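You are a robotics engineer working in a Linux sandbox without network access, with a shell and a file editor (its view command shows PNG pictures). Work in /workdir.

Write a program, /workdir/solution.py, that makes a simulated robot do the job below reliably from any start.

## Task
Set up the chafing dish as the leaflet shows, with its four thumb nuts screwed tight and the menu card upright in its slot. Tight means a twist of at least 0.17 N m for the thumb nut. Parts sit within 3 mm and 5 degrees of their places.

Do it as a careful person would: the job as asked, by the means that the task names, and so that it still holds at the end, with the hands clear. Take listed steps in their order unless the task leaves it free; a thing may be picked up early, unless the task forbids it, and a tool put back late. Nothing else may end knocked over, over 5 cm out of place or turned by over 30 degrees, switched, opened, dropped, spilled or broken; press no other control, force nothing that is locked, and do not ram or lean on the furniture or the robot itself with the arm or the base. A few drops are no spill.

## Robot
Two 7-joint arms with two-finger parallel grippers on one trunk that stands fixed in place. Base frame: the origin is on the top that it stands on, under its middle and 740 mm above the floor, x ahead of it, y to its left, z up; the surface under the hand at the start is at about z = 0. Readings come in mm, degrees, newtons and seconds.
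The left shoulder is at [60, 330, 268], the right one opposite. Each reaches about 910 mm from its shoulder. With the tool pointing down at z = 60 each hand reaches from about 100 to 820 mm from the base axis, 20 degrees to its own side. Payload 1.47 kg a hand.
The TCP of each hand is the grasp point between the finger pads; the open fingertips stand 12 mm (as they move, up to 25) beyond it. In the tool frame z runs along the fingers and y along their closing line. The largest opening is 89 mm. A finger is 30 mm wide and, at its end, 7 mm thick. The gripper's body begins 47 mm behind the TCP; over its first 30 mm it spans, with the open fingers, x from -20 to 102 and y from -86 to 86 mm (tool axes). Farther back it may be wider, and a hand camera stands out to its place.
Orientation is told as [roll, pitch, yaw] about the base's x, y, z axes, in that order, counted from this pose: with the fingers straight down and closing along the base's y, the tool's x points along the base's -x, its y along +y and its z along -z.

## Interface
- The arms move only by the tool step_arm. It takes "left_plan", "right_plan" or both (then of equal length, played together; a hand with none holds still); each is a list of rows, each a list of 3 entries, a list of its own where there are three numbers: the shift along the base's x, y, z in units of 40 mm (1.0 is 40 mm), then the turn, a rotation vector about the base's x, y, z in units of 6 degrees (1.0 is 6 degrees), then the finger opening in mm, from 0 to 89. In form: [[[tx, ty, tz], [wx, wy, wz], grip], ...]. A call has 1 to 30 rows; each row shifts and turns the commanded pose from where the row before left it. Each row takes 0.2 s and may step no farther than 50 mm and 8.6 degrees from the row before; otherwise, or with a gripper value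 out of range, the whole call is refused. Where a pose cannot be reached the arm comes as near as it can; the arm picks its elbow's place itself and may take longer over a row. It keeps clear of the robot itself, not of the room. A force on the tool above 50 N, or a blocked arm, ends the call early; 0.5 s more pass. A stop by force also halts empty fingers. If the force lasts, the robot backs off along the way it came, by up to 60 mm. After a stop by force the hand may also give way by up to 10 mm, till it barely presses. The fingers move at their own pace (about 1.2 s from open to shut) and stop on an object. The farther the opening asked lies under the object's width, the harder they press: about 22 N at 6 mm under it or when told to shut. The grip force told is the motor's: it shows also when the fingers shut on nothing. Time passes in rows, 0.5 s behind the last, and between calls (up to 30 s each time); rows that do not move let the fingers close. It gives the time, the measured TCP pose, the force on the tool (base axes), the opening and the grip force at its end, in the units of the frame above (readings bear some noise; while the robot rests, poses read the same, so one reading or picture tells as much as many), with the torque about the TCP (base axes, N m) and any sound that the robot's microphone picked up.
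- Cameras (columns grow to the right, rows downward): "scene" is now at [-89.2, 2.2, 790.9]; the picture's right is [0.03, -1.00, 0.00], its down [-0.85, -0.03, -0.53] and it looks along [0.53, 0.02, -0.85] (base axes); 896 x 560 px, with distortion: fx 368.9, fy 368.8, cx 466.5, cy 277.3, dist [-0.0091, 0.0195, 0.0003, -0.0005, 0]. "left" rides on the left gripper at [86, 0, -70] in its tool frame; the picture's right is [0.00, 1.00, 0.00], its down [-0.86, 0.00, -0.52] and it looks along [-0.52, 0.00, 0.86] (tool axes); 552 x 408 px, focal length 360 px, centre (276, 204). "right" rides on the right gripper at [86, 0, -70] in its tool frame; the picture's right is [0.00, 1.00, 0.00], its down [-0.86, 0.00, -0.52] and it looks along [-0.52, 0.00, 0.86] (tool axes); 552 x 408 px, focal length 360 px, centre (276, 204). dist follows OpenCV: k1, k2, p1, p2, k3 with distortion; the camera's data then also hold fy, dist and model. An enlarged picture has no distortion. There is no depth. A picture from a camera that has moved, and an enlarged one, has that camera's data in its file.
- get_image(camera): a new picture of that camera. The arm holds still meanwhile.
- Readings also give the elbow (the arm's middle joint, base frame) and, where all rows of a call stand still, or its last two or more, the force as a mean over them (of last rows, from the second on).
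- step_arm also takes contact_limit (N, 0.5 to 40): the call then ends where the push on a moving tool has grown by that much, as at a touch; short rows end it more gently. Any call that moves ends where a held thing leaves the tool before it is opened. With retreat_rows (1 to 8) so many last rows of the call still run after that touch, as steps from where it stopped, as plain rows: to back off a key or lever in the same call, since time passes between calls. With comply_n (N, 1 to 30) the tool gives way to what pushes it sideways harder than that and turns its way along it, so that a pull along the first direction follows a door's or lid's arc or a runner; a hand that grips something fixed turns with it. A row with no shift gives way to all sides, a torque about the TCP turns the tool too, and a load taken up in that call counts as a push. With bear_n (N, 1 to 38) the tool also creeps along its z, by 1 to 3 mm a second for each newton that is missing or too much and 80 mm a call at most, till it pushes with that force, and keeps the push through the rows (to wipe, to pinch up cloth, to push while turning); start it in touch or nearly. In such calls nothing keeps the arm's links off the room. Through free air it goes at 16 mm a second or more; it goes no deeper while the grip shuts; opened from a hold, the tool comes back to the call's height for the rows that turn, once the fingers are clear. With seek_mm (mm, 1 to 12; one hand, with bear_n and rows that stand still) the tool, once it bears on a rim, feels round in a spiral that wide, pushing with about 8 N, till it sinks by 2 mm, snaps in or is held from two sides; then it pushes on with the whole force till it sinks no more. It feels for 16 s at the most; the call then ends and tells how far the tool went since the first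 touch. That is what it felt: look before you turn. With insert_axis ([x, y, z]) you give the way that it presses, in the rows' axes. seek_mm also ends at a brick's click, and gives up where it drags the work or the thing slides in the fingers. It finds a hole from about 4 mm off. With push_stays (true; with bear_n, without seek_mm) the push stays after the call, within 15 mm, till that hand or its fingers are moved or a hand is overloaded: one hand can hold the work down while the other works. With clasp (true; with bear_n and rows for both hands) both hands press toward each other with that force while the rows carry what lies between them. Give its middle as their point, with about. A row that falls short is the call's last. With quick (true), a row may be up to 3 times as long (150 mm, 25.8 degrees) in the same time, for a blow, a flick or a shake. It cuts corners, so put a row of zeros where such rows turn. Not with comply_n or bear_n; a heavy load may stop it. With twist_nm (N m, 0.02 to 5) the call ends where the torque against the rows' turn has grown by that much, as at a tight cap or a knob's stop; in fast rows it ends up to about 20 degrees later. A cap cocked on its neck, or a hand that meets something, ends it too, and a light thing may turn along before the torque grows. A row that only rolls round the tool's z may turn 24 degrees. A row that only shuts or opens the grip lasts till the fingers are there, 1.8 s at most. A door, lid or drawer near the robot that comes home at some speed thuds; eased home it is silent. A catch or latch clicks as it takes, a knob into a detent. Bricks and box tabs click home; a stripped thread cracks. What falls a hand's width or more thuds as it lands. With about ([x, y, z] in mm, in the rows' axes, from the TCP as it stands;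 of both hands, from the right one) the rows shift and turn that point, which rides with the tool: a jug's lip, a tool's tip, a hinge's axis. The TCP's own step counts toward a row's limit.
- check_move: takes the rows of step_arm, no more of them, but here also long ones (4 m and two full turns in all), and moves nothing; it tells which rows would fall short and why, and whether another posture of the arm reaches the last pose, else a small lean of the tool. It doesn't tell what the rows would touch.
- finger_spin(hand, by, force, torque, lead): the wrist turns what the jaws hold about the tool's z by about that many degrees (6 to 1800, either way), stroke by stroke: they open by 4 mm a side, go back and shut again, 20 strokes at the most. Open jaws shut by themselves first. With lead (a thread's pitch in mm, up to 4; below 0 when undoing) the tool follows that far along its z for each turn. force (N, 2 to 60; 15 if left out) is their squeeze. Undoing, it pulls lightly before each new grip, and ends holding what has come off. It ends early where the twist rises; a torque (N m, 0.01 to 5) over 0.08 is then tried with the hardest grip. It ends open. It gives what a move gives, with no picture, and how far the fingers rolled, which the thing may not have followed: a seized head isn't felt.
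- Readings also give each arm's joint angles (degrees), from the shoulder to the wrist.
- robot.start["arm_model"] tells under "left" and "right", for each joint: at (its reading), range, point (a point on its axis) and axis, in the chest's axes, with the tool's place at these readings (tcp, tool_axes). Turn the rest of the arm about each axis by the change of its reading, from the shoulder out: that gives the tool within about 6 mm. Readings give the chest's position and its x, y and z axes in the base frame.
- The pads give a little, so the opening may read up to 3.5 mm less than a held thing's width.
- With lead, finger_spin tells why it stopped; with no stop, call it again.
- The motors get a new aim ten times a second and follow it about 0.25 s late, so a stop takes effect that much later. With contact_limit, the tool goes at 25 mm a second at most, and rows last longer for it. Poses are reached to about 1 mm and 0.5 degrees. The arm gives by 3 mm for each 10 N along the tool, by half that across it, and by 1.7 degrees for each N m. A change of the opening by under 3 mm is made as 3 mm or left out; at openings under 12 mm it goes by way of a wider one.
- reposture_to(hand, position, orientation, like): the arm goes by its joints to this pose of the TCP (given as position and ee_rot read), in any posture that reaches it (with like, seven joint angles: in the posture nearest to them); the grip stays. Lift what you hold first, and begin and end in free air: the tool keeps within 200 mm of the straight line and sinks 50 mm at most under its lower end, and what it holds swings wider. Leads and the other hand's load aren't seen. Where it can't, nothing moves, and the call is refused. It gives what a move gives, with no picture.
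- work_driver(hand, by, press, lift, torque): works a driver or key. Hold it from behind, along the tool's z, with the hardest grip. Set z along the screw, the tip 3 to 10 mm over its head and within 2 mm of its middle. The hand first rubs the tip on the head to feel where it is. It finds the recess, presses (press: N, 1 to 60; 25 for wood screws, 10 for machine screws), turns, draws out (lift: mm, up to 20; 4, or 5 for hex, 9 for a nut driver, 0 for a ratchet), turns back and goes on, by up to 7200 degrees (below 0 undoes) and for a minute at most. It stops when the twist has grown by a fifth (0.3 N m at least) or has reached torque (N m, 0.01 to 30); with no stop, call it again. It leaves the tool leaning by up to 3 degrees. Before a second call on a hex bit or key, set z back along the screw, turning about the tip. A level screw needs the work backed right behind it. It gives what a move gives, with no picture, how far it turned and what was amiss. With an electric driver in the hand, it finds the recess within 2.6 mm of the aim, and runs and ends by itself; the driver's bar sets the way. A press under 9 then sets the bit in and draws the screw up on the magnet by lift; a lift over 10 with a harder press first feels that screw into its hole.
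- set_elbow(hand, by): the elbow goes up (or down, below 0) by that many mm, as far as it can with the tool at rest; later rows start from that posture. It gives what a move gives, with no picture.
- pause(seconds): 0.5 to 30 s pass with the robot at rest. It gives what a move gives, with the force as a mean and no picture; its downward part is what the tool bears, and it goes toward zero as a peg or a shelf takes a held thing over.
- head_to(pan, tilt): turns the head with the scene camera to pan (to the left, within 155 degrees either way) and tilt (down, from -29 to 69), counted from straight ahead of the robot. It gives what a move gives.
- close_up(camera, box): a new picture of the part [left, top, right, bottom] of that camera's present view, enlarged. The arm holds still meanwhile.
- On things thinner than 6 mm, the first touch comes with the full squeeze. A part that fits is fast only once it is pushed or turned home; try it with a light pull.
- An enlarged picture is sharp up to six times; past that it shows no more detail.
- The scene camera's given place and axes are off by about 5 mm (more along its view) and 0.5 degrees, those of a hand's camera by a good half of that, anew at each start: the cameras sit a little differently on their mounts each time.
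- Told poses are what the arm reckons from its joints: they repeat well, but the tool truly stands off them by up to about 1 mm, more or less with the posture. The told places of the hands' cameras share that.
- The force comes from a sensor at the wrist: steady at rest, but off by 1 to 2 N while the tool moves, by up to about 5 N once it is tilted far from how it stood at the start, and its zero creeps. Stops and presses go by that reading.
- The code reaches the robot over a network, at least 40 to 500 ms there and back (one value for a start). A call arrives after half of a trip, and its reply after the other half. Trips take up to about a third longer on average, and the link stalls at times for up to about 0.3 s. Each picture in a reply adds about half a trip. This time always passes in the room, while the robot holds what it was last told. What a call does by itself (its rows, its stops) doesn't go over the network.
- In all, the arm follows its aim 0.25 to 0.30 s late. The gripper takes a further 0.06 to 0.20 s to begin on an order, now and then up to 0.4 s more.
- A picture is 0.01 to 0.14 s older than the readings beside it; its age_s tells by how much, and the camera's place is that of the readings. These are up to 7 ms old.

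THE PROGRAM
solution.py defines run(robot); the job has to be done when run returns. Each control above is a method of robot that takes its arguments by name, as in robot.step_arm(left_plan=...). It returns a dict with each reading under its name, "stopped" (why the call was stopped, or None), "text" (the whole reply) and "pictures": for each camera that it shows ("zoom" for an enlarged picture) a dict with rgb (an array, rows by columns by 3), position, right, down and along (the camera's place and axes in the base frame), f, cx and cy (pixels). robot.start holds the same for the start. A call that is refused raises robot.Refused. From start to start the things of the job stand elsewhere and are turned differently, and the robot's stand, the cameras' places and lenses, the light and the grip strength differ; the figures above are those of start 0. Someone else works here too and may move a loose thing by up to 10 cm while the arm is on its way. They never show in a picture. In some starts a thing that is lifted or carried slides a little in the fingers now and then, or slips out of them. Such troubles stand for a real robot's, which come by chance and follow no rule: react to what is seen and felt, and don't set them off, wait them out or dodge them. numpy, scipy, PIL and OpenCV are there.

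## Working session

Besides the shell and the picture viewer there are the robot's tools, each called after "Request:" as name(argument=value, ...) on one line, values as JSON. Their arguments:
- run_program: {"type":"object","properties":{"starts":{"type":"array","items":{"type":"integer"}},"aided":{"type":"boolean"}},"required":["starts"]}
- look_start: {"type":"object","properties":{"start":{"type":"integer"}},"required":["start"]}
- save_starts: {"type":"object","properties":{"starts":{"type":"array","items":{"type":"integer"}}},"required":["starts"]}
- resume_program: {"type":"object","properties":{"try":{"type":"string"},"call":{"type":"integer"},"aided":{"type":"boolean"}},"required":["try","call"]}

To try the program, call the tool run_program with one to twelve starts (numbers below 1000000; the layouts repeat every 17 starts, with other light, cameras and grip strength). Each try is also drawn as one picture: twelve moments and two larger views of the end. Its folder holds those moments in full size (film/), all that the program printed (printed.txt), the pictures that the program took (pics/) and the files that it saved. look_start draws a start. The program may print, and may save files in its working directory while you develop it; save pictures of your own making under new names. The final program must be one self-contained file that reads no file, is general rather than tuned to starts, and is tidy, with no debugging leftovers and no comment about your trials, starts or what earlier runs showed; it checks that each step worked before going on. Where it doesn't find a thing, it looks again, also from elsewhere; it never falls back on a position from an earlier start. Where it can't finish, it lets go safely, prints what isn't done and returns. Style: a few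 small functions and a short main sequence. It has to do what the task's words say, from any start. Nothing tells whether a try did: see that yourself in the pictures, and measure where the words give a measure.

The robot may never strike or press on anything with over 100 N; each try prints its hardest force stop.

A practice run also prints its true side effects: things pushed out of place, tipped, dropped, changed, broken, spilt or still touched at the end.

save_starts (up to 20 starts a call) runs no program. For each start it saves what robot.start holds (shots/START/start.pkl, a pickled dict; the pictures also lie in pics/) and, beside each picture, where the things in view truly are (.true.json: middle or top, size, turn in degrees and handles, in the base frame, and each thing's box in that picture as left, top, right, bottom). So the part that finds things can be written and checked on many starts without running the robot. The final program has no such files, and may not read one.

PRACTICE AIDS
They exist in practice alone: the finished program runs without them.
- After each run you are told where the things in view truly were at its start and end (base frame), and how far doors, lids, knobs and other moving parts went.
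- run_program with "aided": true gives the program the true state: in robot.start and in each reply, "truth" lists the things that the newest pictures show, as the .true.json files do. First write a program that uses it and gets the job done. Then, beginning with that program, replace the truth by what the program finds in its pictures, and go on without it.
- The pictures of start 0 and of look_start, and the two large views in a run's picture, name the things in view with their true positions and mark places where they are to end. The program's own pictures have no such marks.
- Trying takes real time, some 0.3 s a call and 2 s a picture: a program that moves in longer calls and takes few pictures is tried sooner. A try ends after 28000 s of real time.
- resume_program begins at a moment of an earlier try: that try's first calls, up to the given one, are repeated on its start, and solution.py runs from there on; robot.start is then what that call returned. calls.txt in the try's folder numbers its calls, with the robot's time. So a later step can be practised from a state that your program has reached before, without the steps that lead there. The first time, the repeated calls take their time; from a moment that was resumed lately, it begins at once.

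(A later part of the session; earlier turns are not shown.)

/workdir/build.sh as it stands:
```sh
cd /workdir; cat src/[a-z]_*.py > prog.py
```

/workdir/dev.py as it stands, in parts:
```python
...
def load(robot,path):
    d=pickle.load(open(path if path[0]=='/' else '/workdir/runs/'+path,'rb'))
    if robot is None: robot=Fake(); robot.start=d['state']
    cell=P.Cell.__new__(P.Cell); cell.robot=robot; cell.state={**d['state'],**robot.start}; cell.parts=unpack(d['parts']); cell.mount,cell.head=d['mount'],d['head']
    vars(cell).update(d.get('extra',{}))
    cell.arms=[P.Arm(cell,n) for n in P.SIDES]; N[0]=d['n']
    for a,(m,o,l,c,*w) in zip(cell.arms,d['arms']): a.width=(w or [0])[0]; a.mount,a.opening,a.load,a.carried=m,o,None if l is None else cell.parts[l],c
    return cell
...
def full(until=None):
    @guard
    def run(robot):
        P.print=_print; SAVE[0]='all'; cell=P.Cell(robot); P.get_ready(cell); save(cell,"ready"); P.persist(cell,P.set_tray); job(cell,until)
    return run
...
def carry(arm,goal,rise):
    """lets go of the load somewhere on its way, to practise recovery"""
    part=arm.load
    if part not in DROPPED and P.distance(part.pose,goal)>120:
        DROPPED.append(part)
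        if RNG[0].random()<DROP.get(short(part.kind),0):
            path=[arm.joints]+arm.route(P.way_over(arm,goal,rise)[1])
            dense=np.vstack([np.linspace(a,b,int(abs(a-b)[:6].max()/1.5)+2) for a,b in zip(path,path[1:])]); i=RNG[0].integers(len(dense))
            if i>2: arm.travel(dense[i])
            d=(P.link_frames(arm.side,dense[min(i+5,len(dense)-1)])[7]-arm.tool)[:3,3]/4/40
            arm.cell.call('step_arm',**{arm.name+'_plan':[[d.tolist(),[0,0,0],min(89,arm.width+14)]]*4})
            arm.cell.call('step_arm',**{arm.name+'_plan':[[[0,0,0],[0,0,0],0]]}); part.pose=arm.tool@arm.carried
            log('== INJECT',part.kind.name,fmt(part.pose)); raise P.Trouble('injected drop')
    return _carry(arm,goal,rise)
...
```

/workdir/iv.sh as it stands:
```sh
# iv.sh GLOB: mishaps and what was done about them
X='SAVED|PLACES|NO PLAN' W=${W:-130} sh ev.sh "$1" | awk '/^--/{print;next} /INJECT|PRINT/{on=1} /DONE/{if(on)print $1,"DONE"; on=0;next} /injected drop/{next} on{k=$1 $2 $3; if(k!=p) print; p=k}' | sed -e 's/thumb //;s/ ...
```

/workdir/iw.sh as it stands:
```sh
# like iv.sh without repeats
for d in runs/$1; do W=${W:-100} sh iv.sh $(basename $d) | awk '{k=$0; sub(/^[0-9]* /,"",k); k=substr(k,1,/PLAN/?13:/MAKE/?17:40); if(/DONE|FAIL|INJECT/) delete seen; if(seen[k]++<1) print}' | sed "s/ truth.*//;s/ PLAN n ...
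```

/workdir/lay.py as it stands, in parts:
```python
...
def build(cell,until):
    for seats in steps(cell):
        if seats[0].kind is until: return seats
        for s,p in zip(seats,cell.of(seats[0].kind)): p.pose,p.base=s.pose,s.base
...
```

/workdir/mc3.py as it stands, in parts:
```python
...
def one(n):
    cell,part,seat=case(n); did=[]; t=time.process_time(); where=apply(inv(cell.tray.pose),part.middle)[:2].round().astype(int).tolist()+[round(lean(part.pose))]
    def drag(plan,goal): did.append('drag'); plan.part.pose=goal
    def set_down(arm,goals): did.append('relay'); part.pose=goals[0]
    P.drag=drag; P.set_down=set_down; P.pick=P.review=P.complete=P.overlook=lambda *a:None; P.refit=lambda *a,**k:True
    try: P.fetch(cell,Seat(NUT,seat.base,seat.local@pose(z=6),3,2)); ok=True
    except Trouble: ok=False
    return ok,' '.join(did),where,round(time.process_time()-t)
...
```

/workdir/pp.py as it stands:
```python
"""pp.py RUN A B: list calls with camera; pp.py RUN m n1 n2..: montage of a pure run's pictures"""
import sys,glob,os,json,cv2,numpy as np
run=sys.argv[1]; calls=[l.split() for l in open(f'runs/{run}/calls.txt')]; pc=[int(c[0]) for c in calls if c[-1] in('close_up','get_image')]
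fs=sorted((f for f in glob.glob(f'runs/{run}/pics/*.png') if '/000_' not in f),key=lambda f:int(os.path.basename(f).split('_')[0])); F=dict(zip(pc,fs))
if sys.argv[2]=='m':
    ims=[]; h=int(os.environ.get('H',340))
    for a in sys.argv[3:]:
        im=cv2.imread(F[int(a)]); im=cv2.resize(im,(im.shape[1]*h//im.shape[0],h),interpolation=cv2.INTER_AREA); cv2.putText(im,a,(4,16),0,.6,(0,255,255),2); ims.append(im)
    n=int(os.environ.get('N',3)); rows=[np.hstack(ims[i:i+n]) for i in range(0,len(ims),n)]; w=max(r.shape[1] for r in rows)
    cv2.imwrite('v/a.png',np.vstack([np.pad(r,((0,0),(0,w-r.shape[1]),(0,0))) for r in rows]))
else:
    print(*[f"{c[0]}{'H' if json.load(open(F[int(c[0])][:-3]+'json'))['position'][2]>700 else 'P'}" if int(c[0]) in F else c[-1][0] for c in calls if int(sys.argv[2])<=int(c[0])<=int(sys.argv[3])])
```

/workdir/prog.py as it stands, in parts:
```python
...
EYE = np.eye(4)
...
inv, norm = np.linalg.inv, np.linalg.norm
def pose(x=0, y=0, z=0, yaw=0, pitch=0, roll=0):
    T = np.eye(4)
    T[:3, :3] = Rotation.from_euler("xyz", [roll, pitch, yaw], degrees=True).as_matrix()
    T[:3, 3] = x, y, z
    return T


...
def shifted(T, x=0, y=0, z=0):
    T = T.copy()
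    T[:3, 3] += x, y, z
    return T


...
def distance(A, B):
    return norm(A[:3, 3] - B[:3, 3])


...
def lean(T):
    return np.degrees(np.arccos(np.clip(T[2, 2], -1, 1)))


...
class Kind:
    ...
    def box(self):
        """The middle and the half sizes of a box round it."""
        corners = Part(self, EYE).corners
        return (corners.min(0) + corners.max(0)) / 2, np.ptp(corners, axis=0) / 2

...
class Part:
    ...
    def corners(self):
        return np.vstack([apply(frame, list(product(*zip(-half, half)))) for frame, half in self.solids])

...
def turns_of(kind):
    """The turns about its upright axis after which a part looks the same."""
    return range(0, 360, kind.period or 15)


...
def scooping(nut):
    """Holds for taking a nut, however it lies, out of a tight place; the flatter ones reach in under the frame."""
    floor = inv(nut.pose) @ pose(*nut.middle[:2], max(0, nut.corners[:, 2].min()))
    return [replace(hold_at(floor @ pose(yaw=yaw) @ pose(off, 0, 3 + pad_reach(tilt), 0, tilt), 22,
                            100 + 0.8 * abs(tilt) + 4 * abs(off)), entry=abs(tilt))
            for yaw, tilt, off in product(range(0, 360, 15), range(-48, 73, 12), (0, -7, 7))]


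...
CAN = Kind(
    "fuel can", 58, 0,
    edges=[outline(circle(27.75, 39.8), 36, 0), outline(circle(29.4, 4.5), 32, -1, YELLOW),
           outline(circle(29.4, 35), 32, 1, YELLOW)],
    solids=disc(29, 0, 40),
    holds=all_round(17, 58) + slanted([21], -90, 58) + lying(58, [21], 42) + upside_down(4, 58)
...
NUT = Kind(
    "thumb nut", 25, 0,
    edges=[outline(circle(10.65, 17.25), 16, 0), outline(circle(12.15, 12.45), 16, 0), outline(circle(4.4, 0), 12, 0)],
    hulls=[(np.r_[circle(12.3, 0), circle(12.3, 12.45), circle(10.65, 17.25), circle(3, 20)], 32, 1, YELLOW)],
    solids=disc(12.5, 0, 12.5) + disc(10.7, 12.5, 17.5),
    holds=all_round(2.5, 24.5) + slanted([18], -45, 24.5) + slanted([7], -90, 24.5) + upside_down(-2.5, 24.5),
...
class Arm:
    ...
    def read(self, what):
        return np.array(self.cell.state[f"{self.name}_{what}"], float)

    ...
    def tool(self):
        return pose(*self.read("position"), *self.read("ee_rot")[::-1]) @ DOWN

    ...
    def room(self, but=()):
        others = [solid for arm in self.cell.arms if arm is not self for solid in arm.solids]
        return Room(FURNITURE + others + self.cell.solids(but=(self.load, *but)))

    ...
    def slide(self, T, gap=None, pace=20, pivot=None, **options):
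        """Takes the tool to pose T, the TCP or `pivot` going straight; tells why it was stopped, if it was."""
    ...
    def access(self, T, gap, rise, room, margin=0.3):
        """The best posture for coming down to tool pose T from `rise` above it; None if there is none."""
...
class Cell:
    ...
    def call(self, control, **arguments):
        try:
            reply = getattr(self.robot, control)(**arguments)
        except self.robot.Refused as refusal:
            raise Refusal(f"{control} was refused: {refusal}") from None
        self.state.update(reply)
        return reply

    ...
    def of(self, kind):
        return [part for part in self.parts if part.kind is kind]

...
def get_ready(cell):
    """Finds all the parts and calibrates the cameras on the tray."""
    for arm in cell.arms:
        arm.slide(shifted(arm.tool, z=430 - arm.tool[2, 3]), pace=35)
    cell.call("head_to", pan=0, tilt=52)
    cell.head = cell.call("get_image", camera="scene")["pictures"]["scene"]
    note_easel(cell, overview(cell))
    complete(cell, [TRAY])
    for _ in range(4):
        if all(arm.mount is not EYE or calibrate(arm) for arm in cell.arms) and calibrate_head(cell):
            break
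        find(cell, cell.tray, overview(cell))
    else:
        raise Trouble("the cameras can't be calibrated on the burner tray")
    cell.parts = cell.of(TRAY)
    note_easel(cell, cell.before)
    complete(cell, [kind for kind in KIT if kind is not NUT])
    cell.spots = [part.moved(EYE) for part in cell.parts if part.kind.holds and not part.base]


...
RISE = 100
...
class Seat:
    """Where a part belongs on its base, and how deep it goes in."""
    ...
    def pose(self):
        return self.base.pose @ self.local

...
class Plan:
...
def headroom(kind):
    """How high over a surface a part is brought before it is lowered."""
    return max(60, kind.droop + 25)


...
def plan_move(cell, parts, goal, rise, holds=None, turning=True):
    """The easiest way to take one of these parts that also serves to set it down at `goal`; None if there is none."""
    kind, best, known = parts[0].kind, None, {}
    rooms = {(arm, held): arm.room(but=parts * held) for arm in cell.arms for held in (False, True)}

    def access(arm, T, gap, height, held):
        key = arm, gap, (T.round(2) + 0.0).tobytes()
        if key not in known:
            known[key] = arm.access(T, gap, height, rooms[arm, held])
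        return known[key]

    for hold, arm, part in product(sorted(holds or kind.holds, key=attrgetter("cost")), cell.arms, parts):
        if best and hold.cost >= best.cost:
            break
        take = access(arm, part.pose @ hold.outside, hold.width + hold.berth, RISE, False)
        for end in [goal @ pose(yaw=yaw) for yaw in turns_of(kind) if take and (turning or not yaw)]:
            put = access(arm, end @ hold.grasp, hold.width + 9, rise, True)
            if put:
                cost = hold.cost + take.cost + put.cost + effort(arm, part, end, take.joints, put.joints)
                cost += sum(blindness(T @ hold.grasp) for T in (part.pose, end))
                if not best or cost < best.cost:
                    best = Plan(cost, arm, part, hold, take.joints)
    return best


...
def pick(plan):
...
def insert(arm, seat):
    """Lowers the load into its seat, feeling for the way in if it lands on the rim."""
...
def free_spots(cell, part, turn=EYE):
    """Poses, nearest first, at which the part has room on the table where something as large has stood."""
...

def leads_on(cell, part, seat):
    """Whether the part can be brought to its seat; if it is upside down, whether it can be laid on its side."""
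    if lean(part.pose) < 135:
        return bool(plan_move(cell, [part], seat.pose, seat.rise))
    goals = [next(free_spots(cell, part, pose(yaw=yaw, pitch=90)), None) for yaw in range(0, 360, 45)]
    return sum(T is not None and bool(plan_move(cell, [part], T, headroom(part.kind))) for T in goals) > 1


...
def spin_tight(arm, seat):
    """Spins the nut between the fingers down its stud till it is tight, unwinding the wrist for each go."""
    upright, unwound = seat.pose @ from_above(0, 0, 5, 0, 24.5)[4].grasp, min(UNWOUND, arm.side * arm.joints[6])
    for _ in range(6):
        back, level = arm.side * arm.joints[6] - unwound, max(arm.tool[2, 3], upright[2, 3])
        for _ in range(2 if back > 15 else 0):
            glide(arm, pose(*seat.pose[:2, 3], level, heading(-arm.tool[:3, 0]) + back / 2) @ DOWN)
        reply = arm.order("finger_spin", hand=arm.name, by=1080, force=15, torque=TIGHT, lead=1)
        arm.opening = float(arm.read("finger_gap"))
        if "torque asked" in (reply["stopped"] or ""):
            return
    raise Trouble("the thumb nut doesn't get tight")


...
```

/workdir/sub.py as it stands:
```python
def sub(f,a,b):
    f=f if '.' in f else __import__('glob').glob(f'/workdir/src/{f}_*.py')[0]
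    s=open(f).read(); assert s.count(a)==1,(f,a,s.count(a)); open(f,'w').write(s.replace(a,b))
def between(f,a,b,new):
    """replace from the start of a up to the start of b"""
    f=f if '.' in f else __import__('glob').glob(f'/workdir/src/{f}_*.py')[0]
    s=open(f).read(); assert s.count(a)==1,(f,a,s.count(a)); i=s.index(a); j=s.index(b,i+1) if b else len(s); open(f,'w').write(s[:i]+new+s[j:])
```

View /workdir/v/a.png

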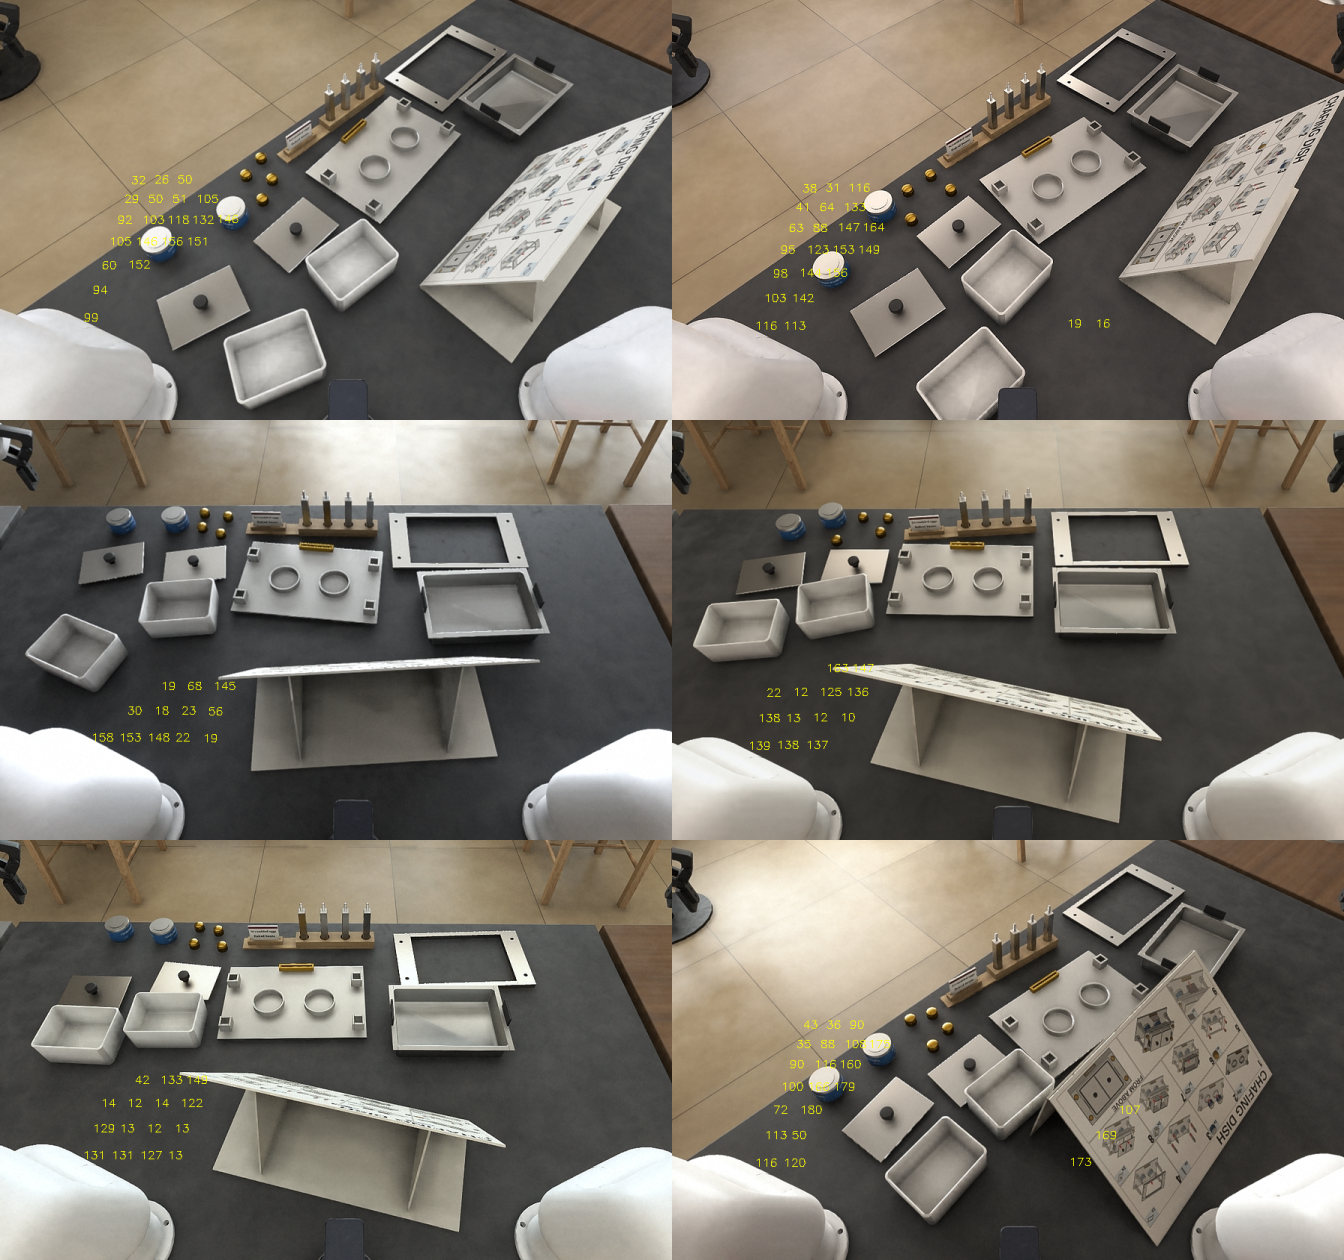

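```bash
cd /workdir; cat > /tmp/e.py <<'E'
from sub import *
sub('g','''        take = access(arm, part.pose @ hold.outside, hold.width + hold.berth, RISE, False)
        for end in [goal @ pose(yaw=yaw) for yaw in turns_of(kind) if take and (turning or not yaw)]:
''','''        downward = [end for end in ends if end[2] @ hold.grasp[:, 2] < -0.2]
        take = downward and access(arm, part.pose @ hold.outside, hold.width + hold.berth, RISE, False)
        for end in downward if take else ():
''')
sub('g','''    kind, best, known = parts[0].kind, None, {}
''','''    kind, best, known = parts[0].kind, None, {}
    ends = [goal @ pose(yaw=yaw) for yaw in turns_of(kind) if turning or not yaw]
''')
E
PYTHONPATH=. python /tmp/e.py; sh build.sh; export OMP_NUM_THREADS=1; cat > /tmp/t.py <<'E'
import sys; sys.path.insert(0,'/workdir')
from mc3 import *
for L in map(int,sys.argv[1:]):
    cell=lay.load(L); seats=sorted(lay.build(cell,NUT),key=lambda s:-norm(s.pose[:2,3])); seats=[Seat(NUT,s.base,s.local@pose(z=6),3,2) for s in seats]
    for n in cell.of(NUT): cell.parts.remove(n)
    pts=[s.pose[:2,3] for s in cell.spots if s.kind in(CAN,NUT)]+[np.array(p) for p in([(300,350),(250,350),(250,250)] if L in(1,5,13) else [(200,-100),(280,370)])]
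    at=lambda p,turn:(lambda q:shifted(q.pose,z=-q.corners[:,2].min()))(Part(NUT,pose(*p)@turn@pose(*-NUT.box[0])))
    for p in pts:
        up=Part(NUT,at(p,pose(pitch=180))); s=''
        for yaw in range(0,360,45):
            T=at(p,pose(yaw=yaw,pitch=90))
            s+=('L' if plan_move(cell,[up],T,60) else '.')+('U' if plan_move(cell,[Part(NUT,T)],at(p,EYE),60) else '.')+str(sum(bool(plan_move(cell,[Part(NUT,T)],x.pose,x.rise)) for x in seats))+' '
        print(L,p.round(),s,flush=True)
E
time (timeout 550 python /tmp/t.py 1 13 > /tmp/a.txt & timeout 550 python /tmp/t.py 5 9 > /tmp/b.txt; wait); cat /tmp/a.txt /tmp/b.txt
```

```text
1 [759. 442.] L.0 L.0 L.0 ..4 ..4 ..4 ..4 L.0 
1 [720. 532.] L.0 L.0 L.0 ..4 ..4 ..4 ..4 L.0 
1 [762. 309.] L.0 ..0 ..0 ..4 ..4 ..0 L.0 L.0 
1 [687. 419.] L.0 ..0 L.4 ..4 ..4 ..4 L.4 ..0 
1 [300 350] ..0 L.4 L.4 L.0 ..0 ..4 L.4 ..4 
1 [250 350] ..4 ..4 L.4 L.0 L.0 L.0 L.4 ..4 
1 [250 250] ..4 L.4 L.0 L.0 L.0 L.4 ..4 ..4 
13 [733. 433.] L.0 L.0 L.0 ..4 ..4 ..4 ..4 L.0 
13 [727. 565.] L.0 L.0 L.0 ..4 ..4 ..4 ..4 L.0 
13 [756. 310.] L.0 ..0 ..4 ..4 ..4 ..0 L.0 L.0 
13 [769. 371.] L.0 L.0 ..0 ..4 ..4 ..4 ..0 L.0 
13 [300 350] ..0 ..4 L.4 L.0 ..0 ..0 ..4 ..4 
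13 [250 350] ..4 ..0 ..4 L.0 L.0 ..0 L.0 ..4 
13 [250 250] ..4 ..4 ..0 ..0 L.0 L.0 ..0 ..0 
5 [751. 449.] L.0 L.0 L.0 ..4 ..4 ..4 ..4 L.0 
5 [759. 560.] L.0 L.0 L.0 ..4 ..4 ..4 ..4 L.0 
5 [767. 320.] L.0 L.0 ..0 ..4 ..4 ..4 ..0 L.0 
5 [780. 370.] L.0 L.0 ..0 ..4 ..4 ..4 ..0 L.0 
5 [300 350] ..0 ..4 ..4 L.0 ..0 ..0 L.0 ..4 
5 [250 350] ..4 ..4 ..4 L.0 L.0 L.0 L.0 ..4 
5 [250 250] ..0 ..4 ..0 ..0 ..0 L.0 ..0 ..0 
9 [438. 278.] L.4 L.4 L.4 L.4 L.4 L.4 L.4 L.4 
9 [298. 343.] ..4 L.4 L.4 L.0 L.0 L.4 L.4 ..4 
9 [527. 188.] L.0 L.4 ..4 ..4 ..4 L.4 L.0 L.0 
9 [487. 232.] L.4 L.4 L.4 ..4 L.4 L.4 L.4 L.4 
9 [ 200 -100] L.4 ..4 ..0 L.0 L.4 L.0 ..0 ..4 
9 [280 370] ..4 L.4 L.4 L.0 L.0 L.4 L.4 ..4 
real	4m43.034s
user	8m37.792s
sys	0m0.123s
```

```bash
cd /workdir; cat > /tmp/e.py <<'E'
from sub import *
between('g','def leads_on(cell, part, seat):','','''def relays(cell, part):
    """Plans and goals for taking the part to a free spot: upright, on its side or, at the worst, still upside down."""
    rooms = [(arm, arm.room()) for arm in cell.arms]
    holds = [hold for hold in part.kind.holds + (scooping(part) if part.kind is NUT else [])
             if any(arm.access(part.pose @ hold.grasp, hold.width + hold.berth, 0, room) for arm, room in rooms)]
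    turns = [EYE] + [pose(yaw=yaw, pitch=90) for yaw in range(0, 360, 45) if part.kind.topples > 90]
    goals = [T for turn in turns for T in list(free_spots(cell, part, turn))[:3]]
    if lean(part.pose) > 135:
        goals += [T for T in free_spots(cell, part, pose(pitch=180)) if distance(T, part.pose) > 30]
    for goal in goals if holds else ():
        if plan := plan_move(cell, [part], goal, headroom(part.kind), holds):
            yield plan, goal


def relay(cell, part, seat):
    """Takes a part that lies awkwardly to a pose on the table that is better for it; tells whether there was one."""
    way = None
    for plan, goal in relays(cell, part):
        if plan_move(cell, [Part(part.kind, goal)], seat.pose, seat.rise):
            way = plan, goal
            break
        if lean(part.pose) > 135:
            way = way or (plan, goal)
    if way:
        pick(way[0])
        set_down(way[0].arm, [way[1]])
    return bool(way)


''')
sub('h','''    for _ in range(4):
        loose =''','''    for _ in range(6):
        loose =''')
E
PYTHONPATH=. python /tmp/e.py; sh build.sh; export OMP_NUM_THREADS=1; time timeout 570 python mc3.py - 4 7 26 29 45 46 60 68 82 110
```

```text
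[((True, 'relay relay'), 9), ((True, 'relay relay relay'), 1)] time 93


real	4m1.405s
user	7m47.102s
sys	0m0.159s
```

```bash
cd /workdir; python - <<'E'
s=open('dev.py').read()
a="i=RNG[0].integers(len(dense))"
assert a in s
s=s.replace(a,"i=int(len(dense)*(.08+.5*RNG[0].random()**1.5))")
a="            arm.cell.call('step_arm',**{arm.name+'_plan':[[d.tolist()"
s=s.replace(a,"""            for T in [arm.tool@P.pose(pitch=p) for p in(-45,-30)]:
                if part.kind is P.NUT and P.lean(arm.tool@P.DOWN)<30 and arm.access(T,45,0,arm.room(),15): arm.slide(T); break
"""+a)
open('dev.py','w').write(s)
E
cat devsol.py; cat > solution.py <<'E'
import sys; sys.path.insert(0,'/workdir')
import dev
dev.DROP.update(nut=0.6)
run=dev.full(dev.P.PAN)
E
df -h /workdir | tail -1
```

```text
import sys; sys.path.insert(0,'/workdir')
import dev
def run(robot):
    dev.full()(robot)
/dev/vda        252G   31G   51G  38% /
```

Request:
run_program(starts=[237,238,239,241,242,243,245,247], aided=true)

```text
start 237: the program ran to its end; ended at 1624 s after 633 calls; force stops 0; side effects: none; picture: runs/046_start237/film.png
truly, at the start (base frame, mm): burner tray middle [549.0, -81.0, 17.0], turned 140.0 degrees; square leg middle [789.0, -56.0, 66.0], turned 137.0 degrees; square leg middle [753.0, -22.0, 66.0], turned 137.0 degrees; square leg middle [716.0, 13.0, 66.0], turned 137.0 degrees; square leg middle [679.0, 47.0, 66.0], turned 137.0 degrees; fuel can middle [434.0, 281.0, 21.0], turned 145.0 degrees; fuel can middle [319.0, 341.0, 21.0], turned 140.0 degrees; pan frame middle [903.0, -270.0, 6.0], turned 133.0 degrees; water pan middle [710.0, -404.0, 35.0], turned 133.0 degrees; food dish middle [298.0, 32.0, 32.0], turned -131.0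 degrees; dish lid middle [388.0, 115.0, 16.0], turned -135.0 degrees; food dish middle [122.0, 143.0, 32.0], turned -116.0 degrees; dish lid middle [237.0, 267.0, 16.0], turned -145.0 degrees; menu card middle [610.0, 111.0, 33.0], turned 137.0 degrees; thumb nut middle [533.0, 192.0, 10.0], turned 161.0 degrees; thumb nut middle [488.0, 219.0, 10.0], turned 156.0 degrees
truly, at the end (base frame, mm): burner tray middle [549.0, -81.0, 17.0], turned 140.0 degrees; square leg middle [398.0, -47.0, 73.0], turned 47.0 degrees; square leg middle [476.0, 45.0, 73.0], turned -133.0 degrees; square leg middle [685.0, -133.0, 73.0], turned 138.0 degrees; square leg middle [607.0, -224.0, 73.0], turned 137.0 degrees; fuel can middle [584.0, -126.0, 33.0], turned 149.0 degrees; fuel can middle [500.0, -53.0, 33.0], turned 145.0 degrees; pan frame middle [542.0, -91.0, 118.0], turned 140.0 degrees; water pan middle [710.0, -404.0, 35.0], turned 133.0 degrees; food dish middle [298.0, 32.0, 32.0], turned -131.0 degrees; dish lid middle [388.0, 115.0, 16.0], turned -135.0 degrees; food dish middle [122.0, 143.0, 32.0], turned -116.0 degrees; dish lid middle [237.0, 267.0, 16.0], turned -145.0 degrees; menu card middle [610.0, 111.0, 33.0], turned 137.0 degrees; thumb nut middle [476.0, 45.0, 134.0], turned 139.0 degrees; thumb nut middle [398.0, -47.0, 134.0], turned 134.0 degrees

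start 238: the program ran to its end; ended at 1670 s after 684 calls; force stops 0; side effects: none; picture: runs/046_start238/film.png
truly, at the start (base frame, mm): burner tray middle [525.0, -119.0, 17.0], turned 138.0 degrees; square leg middle [771.0, -76.0, 66.0], turned 144.0 degrees; square leg middle [731.0, -46.0, 66.0], turned 144.0 degrees; square leg middle [690.0, -17.0, 66.0], turned 144.0 degrees; square leg middle [650.0, 12.0, 66.0], turned 144.0 degrees; fuel can middle [405.0, 251.0, 21.0], turned 129.0 degrees; fuel can middle [367.0, 343.0, 21.0], turned 127.0 degrees; pan frame middle [891.0, -307.0, 6.0], turned 139.0 degrees; water pan middle [684.0, -392.0, 35.0], turned 133.0 degrees; food dish middle [288.0, 21.0, 32.0], turned -149.0 degrees; dish lid middle [384.0, 120.0, 16.0], turned -129.0 degrees; food dish middle [148.0, 149.0, 32.0], turned -139.0 degrees; dish lid middle [268.0, 235.0, 16.0], turned -139.0 degrees; menu card middle [573.0, 68.0, 33.0], turned 144.0 degrees; thumb nut middle [526.0, 179.0, 10.0], turned 131.0 degrees; thumb nut middle [485.0, 224.0, 10.0], turned 153.0 degrees
truly, at the end (base frame, mm): burner tray middle [525.0, -119.0, 17.0], turned 138.0 degrees; square leg middle [376.0, -80.0, 73.0], turned 46.0 degrees; square leg middle [660.0, -174.0, 73.0], turned 136.0 degrees; square leg middle [456.0, 9.0, 73.0], turned 136.0 degrees; square leg middle [580.0, -263.0, 73.0], turned 136.0 degrees; fuel can middle [559.0, -164.0, 33.0], turned 132.0 degrees; fuel can middle [477.0, -91.0, 33.0], turned 129.0 degrees; pan frame middle [519.0, -128.0, 118.0], turned 138.0 degrees; water pan middle [684.0, -441.0, 35.0], turned 132.0 degrees; food dish middle [288.0, 21.0, 32.0], turned -149.0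 degrees; dish lid middle [382.0, 121.0, 16.0], turned -129.0 degrees; food dish middle [148.0, 149.0, 32.0], turned -139.0 degrees; dish lid middle [268.0, 235.0, 16.0], turned -139.0 degrees; menu card middle [573.0, 68.0, 33.0], turned 144.0 degrees; thumb nut middle [456.0, 9.0, 134.0], turned 122.0 degrees; thumb nut middle [376.0, -80.0, 134.0], turned -42.0 degrees

start 239: the program ran to its end; ended at 1422 s after 648 calls; force stops 0; side effects: none; picture: runs/046_start239/film.png
truly, at the start (base frame, mm): burner tray middle [567.0, 108.0, 17.0], turned 88.0 degrees; square leg middle [734.0, -37.0, 66.0], turned 95.0 degrees; square leg middle [730.0, 13.0, 66.0], turned 95.0 degrees; square leg middle [726.0, 63.0, 66.0], turned 95.0 degrees; square leg middle [722.0, 113.0, 66.0], turned 95.0 degrees; fuel can middle [759.0, 442.0, 21.0], turned 99.0 degrees; fuel can middle [719.0, 533.0, 21.0], turned 85.0 degrees; pan frame middle [691.0, -251.0, 6.0], turned 90.0 degrees; water pan middle [481.0, -203.0, 35.0], turned 89.0 degrees; food dish middle [474.0, 360.0, 32.0], turned -167.0 degrees; dish lid middle [606.0, 357.0, 16.0], turned -180.0 degrees; food dish middle [416.0, 528.0, 32.0], turned -175.0 degrees; dish lid middle [587.0, 541.0, 16.0], turned -169.0 degrees; menu card middle [714.0, 208.0, 33.0], turned 95.0 degrees; thumb nut middle [761.0, 310.0, 10.0], turned 80.0 degrees; thumb nut middle [686.0, 419.0, 10.0], turned 79.0 degrees
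truly, at the end (base frame, mm): burner tray middle [528.0, 109.0, 17.0], turned 89.0 degrees; square leg middle [454.0, -26.0, 73.0], turned 89.0 degrees; square leg middle [460.0, 248.0, 73.0], turned 179.0 degrees; square leg middle [580.0, 248.0, 76.0], turned 89.0 degrees; fuel can middle [517.0, 54.0, 33.0], turned 97.0 degrees; fuel can middle [519.0, 164.0, 33.0], turned 83.0 degrees; pan frame middle [525.0, 114.0, 130.0], turned 91.0 degrees; water pan middle [481.0, -203.0, 35.0], turned 89.0 degrees; food dish middle [474.0, 360.0, 32.0], turned -167.0 degrees; dish lid middle [606.0, 357.0, 16.0], turned -180.0 degrees; food dish middle [416.0, 528.0, 32.0], turned -175.0 degrees; dish lid middle [587.0, 541.0, 16.0], turned -169.0 degrees; menu card middle [714.0, 208.0, 33.0], turned 95.0 degrees; thumb nut middle [761.0, 310.0, 10.0], turned 80.0 degrees; thumb nut middle [580.0, 252.0, 138.0], turned 70.0 degrees; thumb nut middle [578.0, -27.0, 155.0], turned -129.0 degrees
FAILED the thumb nut doesn't get into its place
FAILED the thumb nut doesn't get into its place
FAILED the thumb nut doesn't get into its place

start 241: the program ran to its end; ended at 1952 s after 850 calls; force stops 0; side effects: cd knob1 on the floor; picture: runs/046_start241/film.png
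truly, at the start (base frame, mm): burner tray middle [524.0, -118.0, 17.0], turned 132.0 degrees; square leg middle [739.0, -83.0, 66.0], turned 141.0 degrees; square leg middle [701.0, -52.0, 66.0], turned 141.0 degrees; square leg middle [662.0, -20.0, 66.0], turned 141.0 degrees; square leg middle [623.0, 11.0, 66.0], turned 141.0 degrees; fuel can middle [443.0, 268.0, 21.0], turned 149.0 degrees; fuel can middle [330.0, 352.0, 21.0], turned 117.0 degrees; pan frame middle [858.0, -268.0, 6.0], turned 139.0 degrees; water pan middle [692.0, -432.0, 35.0], turned 134.0 degrees; food dish middle [269.0, -11.0, 32.0], turned -120.0 degrees; dish lid middle [375.0, 93.0, 16.0], turned -138.0 degrees; food dish middle [144.0, 151.0, 32.0], turned -154.0 degrees; dish lid middle [272.0, 240.0, 16.0], turned -137.0 degrees; menu card middle [549.0, 71.0, 33.0], turned 141.0 degrees; thumb nut middle [551.0, 193.0, 10.0], turned 144.0 degrees; thumb nut middle [511.0, 217.0, 10.0], turned 124.0 degrees
truly, at the end (base frame, mm): burner tray middle [495.0, -143.0, 17.0], turned 132.0 degrees; square leg middle [351.0, -89.0, 73.0], turned 42.0 degrees; square leg middle [624.0, -212.0, 73.0], turned 130.0 degrees; square leg middle [535.0, -293.0, 73.0], turned 130.0 degrees; square leg middle [440.0, -9.0, 73.0], turned 130.0 degrees; fuel can middle [525.0, -192.0, 33.0], turned 145.0 degrees; fuel can middle [451.0, -111.0, 33.0], turned 114.0 degrees; pan frame middle [488.0, -151.0, 118.0], turned 132.0 degrees; water pan middle [621.0, -432.0, 35.0], turned 134.0 degrees; food dish middle [269.0, -11.0, 32.0], turned -120.0 degrees; dish lid middle [375.0, 93.0, 16.0], turned -138.0 degrees; food dish middle [144.0, 151.0, 32.0], turned -154.0 degrees; dish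 lid middle [272.0, 240.0, 16.0], turned -137.0 degrees; menu card middle [549.0, 71.0, 33.0], turned 141.0 degrees; thumb nut middle [440.0, -9.0, 134.0], turned 136.0 degrees; thumb nut middle [718.0, 375.0, -728.0], turned 95.0 degrees
FAILED the thumb nut doesn't get into its place

start 242: the program ran to its end; ended at 1434 s after 553 calls; force stops 0; side effects: none; picture: runs/046_start242/film.png
truly, at the start (base frame, mm): burner tray middle [556.0, -86.0, 17.0], turned 139.0 degrees; square leg middle [755.0, -72.0, 66.0], turned 135.0 degrees; square leg middle [720.0, -36.0, 66.0], turned 135.0 degrees; square leg middle [685.0, -1.0, 66.0], turned 135.0 degrees; square leg middle [650.0, 35.0, 66.0], turned 135.0 degrees; fuel can middle [424.0, 253.0, 21.0], turned 137.0 degrees; fuel can middle [337.0, 365.0, 21.0], turned 148.0 degrees; pan frame middle [880.0, -277.0, 6.0], turned 135.0 degrees; water pan middle [709.0, -426.0, 35.0], turned 141.0 degrees; food dish middle [285.0, 22.0, 32.0], turned -144.0 degrees; dish lid middle [386.0, 113.0, 16.0], turned -130.0 degrees; food dish middle [117.0, 115.0, 32.0], turned -96.0 degrees; dish lid middle [248.0, 247.0, 16.0], turned -131.0 degrees; menu card middle [583.0, 102.0, 33.0], turned 135.0 degrees; thumb nut middle [544.0, 198.0, 10.0], turned 143.0 degrees; thumb nut middle [486.0, 217.0, 10.0], turned 132.0 degrees
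truly, at the end (base frame, mm): burner tray middle [531.0, -114.0, 17.0], turned 139.0 degrees; square leg middle [381.0, -79.0, 73.0], turned 47.0 degrees; square leg middle [667.0, -166.0, 73.0], turned 138.0 degrees; square leg middle [459.0, 12.0, 73.0], turned 137.0 degrees; square leg middle [589.0, -257.0, 73.0], turned 138.0 degrees; fuel can middle [567.0, -159.0, 33.0], turned 141.0 degrees; fuel can middle [482.0, -86.0, 33.0], turned 152.0 degrees; pan frame middle [524.0, -122.0, 118.0], turned 140.0 degrees; water pan middle [659.0, -425.0, 35.0], turned 141.0 degrees; food dish middle [285.0, 22.0, 32.0], turned -144.0 degrees; dish lid middle [386.0, 113.0, 16.0], turned -130.0 degrees; food dish middle [117.0, 115.0, 32.0], turned -96.0 degrees; dish lid middle [248.0, 247.0, 16.0], turned -131.0 degrees; menu card middle [583.0, 102.0, 33.0], turned 135.0 degrees; thumb nut middle [459.0, 12.0, 134.0], turned -117.0 degrees; thumb nut middle [381.0, -79.0, 134.0], turned 124.0 degrees

start 243: the program ran to its end; ended at 1388 s after 507 calls; force stops 0; side effects: none; picture: runs/046_start243/film.png
truly, at the start (base frame, mm): burner tray middle [543.0, 113.0, 17.0], turned 91.0 degrees; square leg middle [732.0, -48.0, 66.0], turned 91.0 degrees; square leg middle [732.0, 2.0, 66.0], turned 91.0 degrees; square leg middle [731.0, 52.0, 66.0], turned 91.0 degrees; square leg middle [730.0, 102.0, 66.0], turned 91.0 degrees; fuel can middle [751.0, 449.0, 21.0], turned 85.0 degrees; fuel can middle [759.0, 559.0, 21.0], turned 89.0 degrees; pan frame middle [674.0, -273.0, 6.0], turned 93.0 degrees; water pan middle [475.0, -210.0, 35.0], turned 90.0 degrees; food dish middle [470.0, 366.0, 32.0], turned -180.0 degrees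; dish lid middle [601.0, 365.0, 16.0], turned 173.0 degrees; food dish middle [432.0, 527.0, 32.0], turned 177.0 degrees; dish lid middle [563.0, 559.0, 16.0], turned 179.0 degrees; menu card middle [729.0, 197.0, 33.0], turned 91.0 degrees; thumb nut middle [767.0, 320.0, 10.0], turned 88.0 degrees; thumb nut middle [781.0, 370.0, 10.0], turned 93.0 degrees
truly, at the end (base frame, mm): burner tray middle [543.0, 113.0, 17.0], turned 91.0 degrees; square leg middle [475.0, -26.0, 73.0], turned 89.0 degrees; square leg middle [470.0, 248.0, 73.0], turned -1.0 degrees; square leg middle [595.0, -23.0, 73.0], turned 89.0 degrees; square leg middle [589.0, 251.0, 73.0], turned 89.0 degrees; fuel can middle [532.0, 167.0, 33.0], turned 86.0 degrees; fuel can middle [533.0, 58.0, 33.0], turned 89.0 degrees; pan frame middle [532.0, 113.0, 118.0], turned 92.0 degrees; water pan middle [475.0, -210.0, 35.0], turned 90.0 degrees; food dish middle [470.0, 366.0, 32.0], turned -180.0 degrees; dish lid middle [601.0, 365.0, 16.0], turned 173.0 degrees; food dish middle [432.0, 527.0, 32.0], turned 177.0 degrees; dish lid middle [563.0, 559.0, 16.0], turned 179.0 degrees; menu card middle [729.0, 197.0, 33.0], turned 91.0 degrees; thumb nut middle [470.0, 248.0, 134.0], turned 75.0 degrees; thumb nut middle [475.0, -26.0, 134.0], turned 89.0 degrees

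start 245: the program ran to its end; ended at 2049 s after 1275 calls; force stops 0; side effects: cd knob3 on the floor; picture: runs/046_start245/film.png
truly, at the start (base frame, mm): burner tray middle [531.0, -95.0, 17.0], turned 136.0 degrees; square leg middle [772.0, -41.0, 66.0], turned 135.0 degrees; square leg middle [737.0, -5.0, 66.0], turned 135.0 degrees; square leg middle [702.0, 30.0, 66.0], turned 135.0 degrees; square leg middle [667.0, 66.0, 66.0], turned 135.0 degrees; fuel can middle [403.0, 254.0, 21.0], turned 138.0 degrees; fuel can middle [341.0, 304.0, 21.0], turned 129.0 degrees; pan frame middle [874.0, -317.0, 6.0], turned 137.0 degrees; water pan middle [697.0, -437.0, 35.0], turned 133.0 degrees; food dish middle [284.0, 10.0, 32.0], turned -138.0 degrees; dish lid middle [392.0, 113.0, 16.0], turned -133.0 degrees; food dish middle [114.0, 79.0, 32.0], turned -138.0 degrees; dish lid middle [231.0, 222.0, 16.0], turned -144.0 degrees; menu card middle [600.0, 133.0, 33.0], turned 135.0 degrees; thumb nut middle [538.0, 104.0, 10.0], turned 156.0 degrees; thumb nut middle [536.0, 198.0, 10.0], turned 154.0 degrees
truly, at the end (base frame, mm): burner tray middle [531.0, -95.0, 17.0], turned 136.0 degrees; square leg middle [383.0, -52.0, 73.0], turned 46.0 degrees; square leg middle [664.0, -154.0, 73.0], turned 134.0 degrees; square leg middle [581.0, -241.0, 73.0], turned 136.0 degrees; square leg middle [465.0, 34.0, 73.0], turned 136.0 degrees; fuel can middle [563.0, -142.0, 33.0], turned 139.0 degrees; fuel can middle [484.0, -66.0, 33.0], turned 131.0 degrees; pan frame middle [524.0, -105.0, 118.0], turned 136.0 degrees; water pan middle [673.0, -480.0, 35.0], turned 133.0 degrees; food dish middle [284.0, 10.0, 32.0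], turned -138.0 degrees; dish lid middle [390.0, 112.0, 16.0], turned -133.0 degrees; food dish middle [114.0, 79.0, 32.0], turned -138.0 degrees; dish lid middle [231.0, 222.0, 16.0], turned -144.0 degrees; menu card middle [600.0, 133.0, 33.0], turned 135.0 degrees; thumb nut middle [538.0, 104.0, 10.0], turned 156.0 degrees; thumb nut middle [549.0, 212.0, 10.0], turned 152.0 degrees
FAILED the thumb nut doesn't get into its place
FAILED the thumb nut doesn't get into its place
FAILED the thumb nut doesn't get into its place

start 247: the program ran to its end; ended at 2116 s after 1033 calls; force stops 0; side effects: cd knob0 on the floor; picture: runs/046_start247/film.png
truly, at the start (base frame, mm): burner tray middle [528.0, -102.0, 17.0], turned 128.0 degrees; square leg middle [759.0, -58.0, 66.0], turned 131.0 degrees; square leg middle [726.0, -20.0, 66.0], turned 131.0 degrees; square leg middle [694.0, 17.0, 66.0], turned 131.0 degrees; square leg middle [661.0, 55.0, 66.0], turned 131.0 degrees; fuel can middle [438.0, 278.0, 21.0], turned 126.0 degrees; fuel can middle [298.0, 343.0, 21.0], turned 174.0 degrees; pan frame middle [890.0, -272.0, 6.0], turned 138.0 degrees; water pan middle [714.0, -397.0, 35.0], turned 138.0 degrees; food dish middle [275.0, 17.0, 32.0], turned -133.0 degrees; dish lid middle [388.0, 115.0, 16.0], turned -135.0 degrees; food dish middle [95.0, 70.0, 32.0], turned -138.0 degrees; dish lid middle [225.0, 212.0, 16.0], turned -143.0 degrees; menu card middle [599.0, 127.0, 33.0], turned 131.0 degrees; thumb nut middle [527.0, 188.0, 10.0], turned 146.0 degrees; thumb nut middle [487.0, 232.0, 10.0], turned 157.0 degrees
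truly, at the end (base frame, mm): burner tray middle [528.0, -102.0, 17.0], turned 128.0 degrees; square leg middle [388.0, -37.0, 73.0], turned -142.0 degrees; square leg middle [556.0, -254.0, 73.0], turned 126.0 degrees; square leg middle [482.0, 36.0, 73.0], turned 128.0 degrees; square leg middle [650.0, -180.0, 73.0], turned 126.0 degrees; fuel can middle [554.0, -152.0, 33.0], turned 117.0 degrees; fuel can middle [486.0, -64.0, 33.0], turned -179.0 degrees; pan frame middle [519.0, -108.0, 118.0], turned 128.0 degrees; water pan middle [714.0, -397.0, 35.0], turned 138.0 degrees; food dish middle [275.0, 17.0, 32.0], turned -133.0 degrees; dish lid middle [388.0, 115.0, 16.0], turned -135.0 degrees; food dish middle [95.0, 70.0, 32.0], turned -138.0 degrees; dish lid middle [225.0, 212.0, 16.0], turned -143.0 degrees; menu card middle [599.0, 127.0, 33.0], turned 131.0 degrees; thumb nut middle [718.0, 481.0, -730.0], turned -138.0 degrees; thumb nut middle [487.0, 232.0, 10.0], turned 157.0 degrees
FAILED the thumb nut doesn't get into its place
FAILED the thumb nut doesn't get into its place
```

```bash
cd /workdir; cp prog.py solution.py; W=90 sh iw.sh '046_start2[34][789123]' | grep -v start247 | cut -c1-1100
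```

```text
-- 046_start237;323 INJECT nut (622.2 10.7 132.9);340 MAKE nut [577 -47 10] 2 q1.27 [561.4 -45.5 23.9] lean90;340 plan left 124;370 MAKE nut [497 160 9] 3 q1.34 [497.4 158.4 13.6] lean95;403 MAKE nut [500 156 9] 3 q1.19 [500.9 155.1 13.4] lean95;432 plan right 11;450 DONE;466 INJECT nut (434.8 152.4 159.3);481 MAKE nut [465 153 9] 3 q1.20 [463.5 152.4 14.6] lean176;481 plan left 72;517 MAKE nut [497 154 9] 3 q1.27 [497.8 152.5 13.1] lean92;543 plan right 0;561 DONE;
-- 046_start238;346 INJECT nut (575.6 45.4 118.3);361 MAKE nut [499 121 9] 3 q1.18 [492.2 119 14.8] lean177;362 plan left 75;398 MAKE nut [465 179 9] 3 q1.24 [463.9 178.1 14.1] lean88;426 nut doesn't go in;443 plan right 10;461 DONE;512 INJECT nut (509.8 94.2 97.2);528 MAKE nut [534 237 9] 3 q1.21 [527.6 231 14.2] lean90;528 plan left 76;573 DONE;590 INJECT nut (431 31.8 176.8);606 MAKE nut [520 65 9] 3 q1.15 [518.9 62.5 13.6] lean89;608 plan left 110;638 MAKE nut [527 181 9] 3 q1.24 [529.1 178.6 15.6] lean86;681 DONE;
-- 046_start239;352 INJECT nut (653.2 92.1 144.1);369 MAKE nut [580 95 10] 2 q0.68 [565.4 91.2 19.8] lean6;369 plan left 30;387 left hand was stop row 1 (left hand): the force on the tool c;395 burner tray is not where it should be;424 left hand was stop row 3 (left hand): the force on the tool c;432 nut can't be brought into its seat;450 burner tray can't be found;494 FAILED the nut doesn't get into its place;505 burner tray can't be found;571 FAILED the nut doesn't get into its place;582 burner tray can't be found;648 FAILED the nut doesn't get into its place;
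-- 046_start241;367 INJECT nut (509.5 83.6 93.8);382 MAKE nut [546 149 9] 3 q1.20 [546.6 147.3 14.1] lean88;382 plan left 64;407 plan right 29;425 DONE;442 INJECT nut (578.6 -93.1 167.3);459 MAKE nut [ 541 -147 10] 2 q1.26 [ 529.9 -144.5 22.4] lean88;459 plan right 151;493 MAKE nut [500 162 9] 3 q1.38 [500.4 160.9 13.3] lean89;493 plan left 64;536 DONE;584 INJECT nut (471.2 128.1 114.5);599 MAKE nut [471 128 9] 3 NONE;640 PRINT a nut can't be found;850 FAILED the nut doesn't get into its place;
-- 046_start242;415 INJECT nut (501.2 93.9 127.5);432 MAKE nut [487 79 9] 3 q1.05 [484.2 78.2 13.5] lean98;432 plan right 68;437 right hand was stop row 1 (right hand): the force on the tool;473 MAKE nut [452 178 9] 3 q1.21 [448.7 175.8 12 ] lean88;473 plan left 64;517 DONE;
-- 046_start243;353 INJECT nut (698.2 184.6 118);368 MAKE nut [687 207 9] 3 q0.83 [680 205 9.1] lean2;368 plan left 7;399 DONE;458 INJECT nut (572.8 33.6 184.3);472 MAKE nut [601 71 150] 3 q0.62 [618.6 71 133.5] lean7;472 plan left 1;505 DONE;
```

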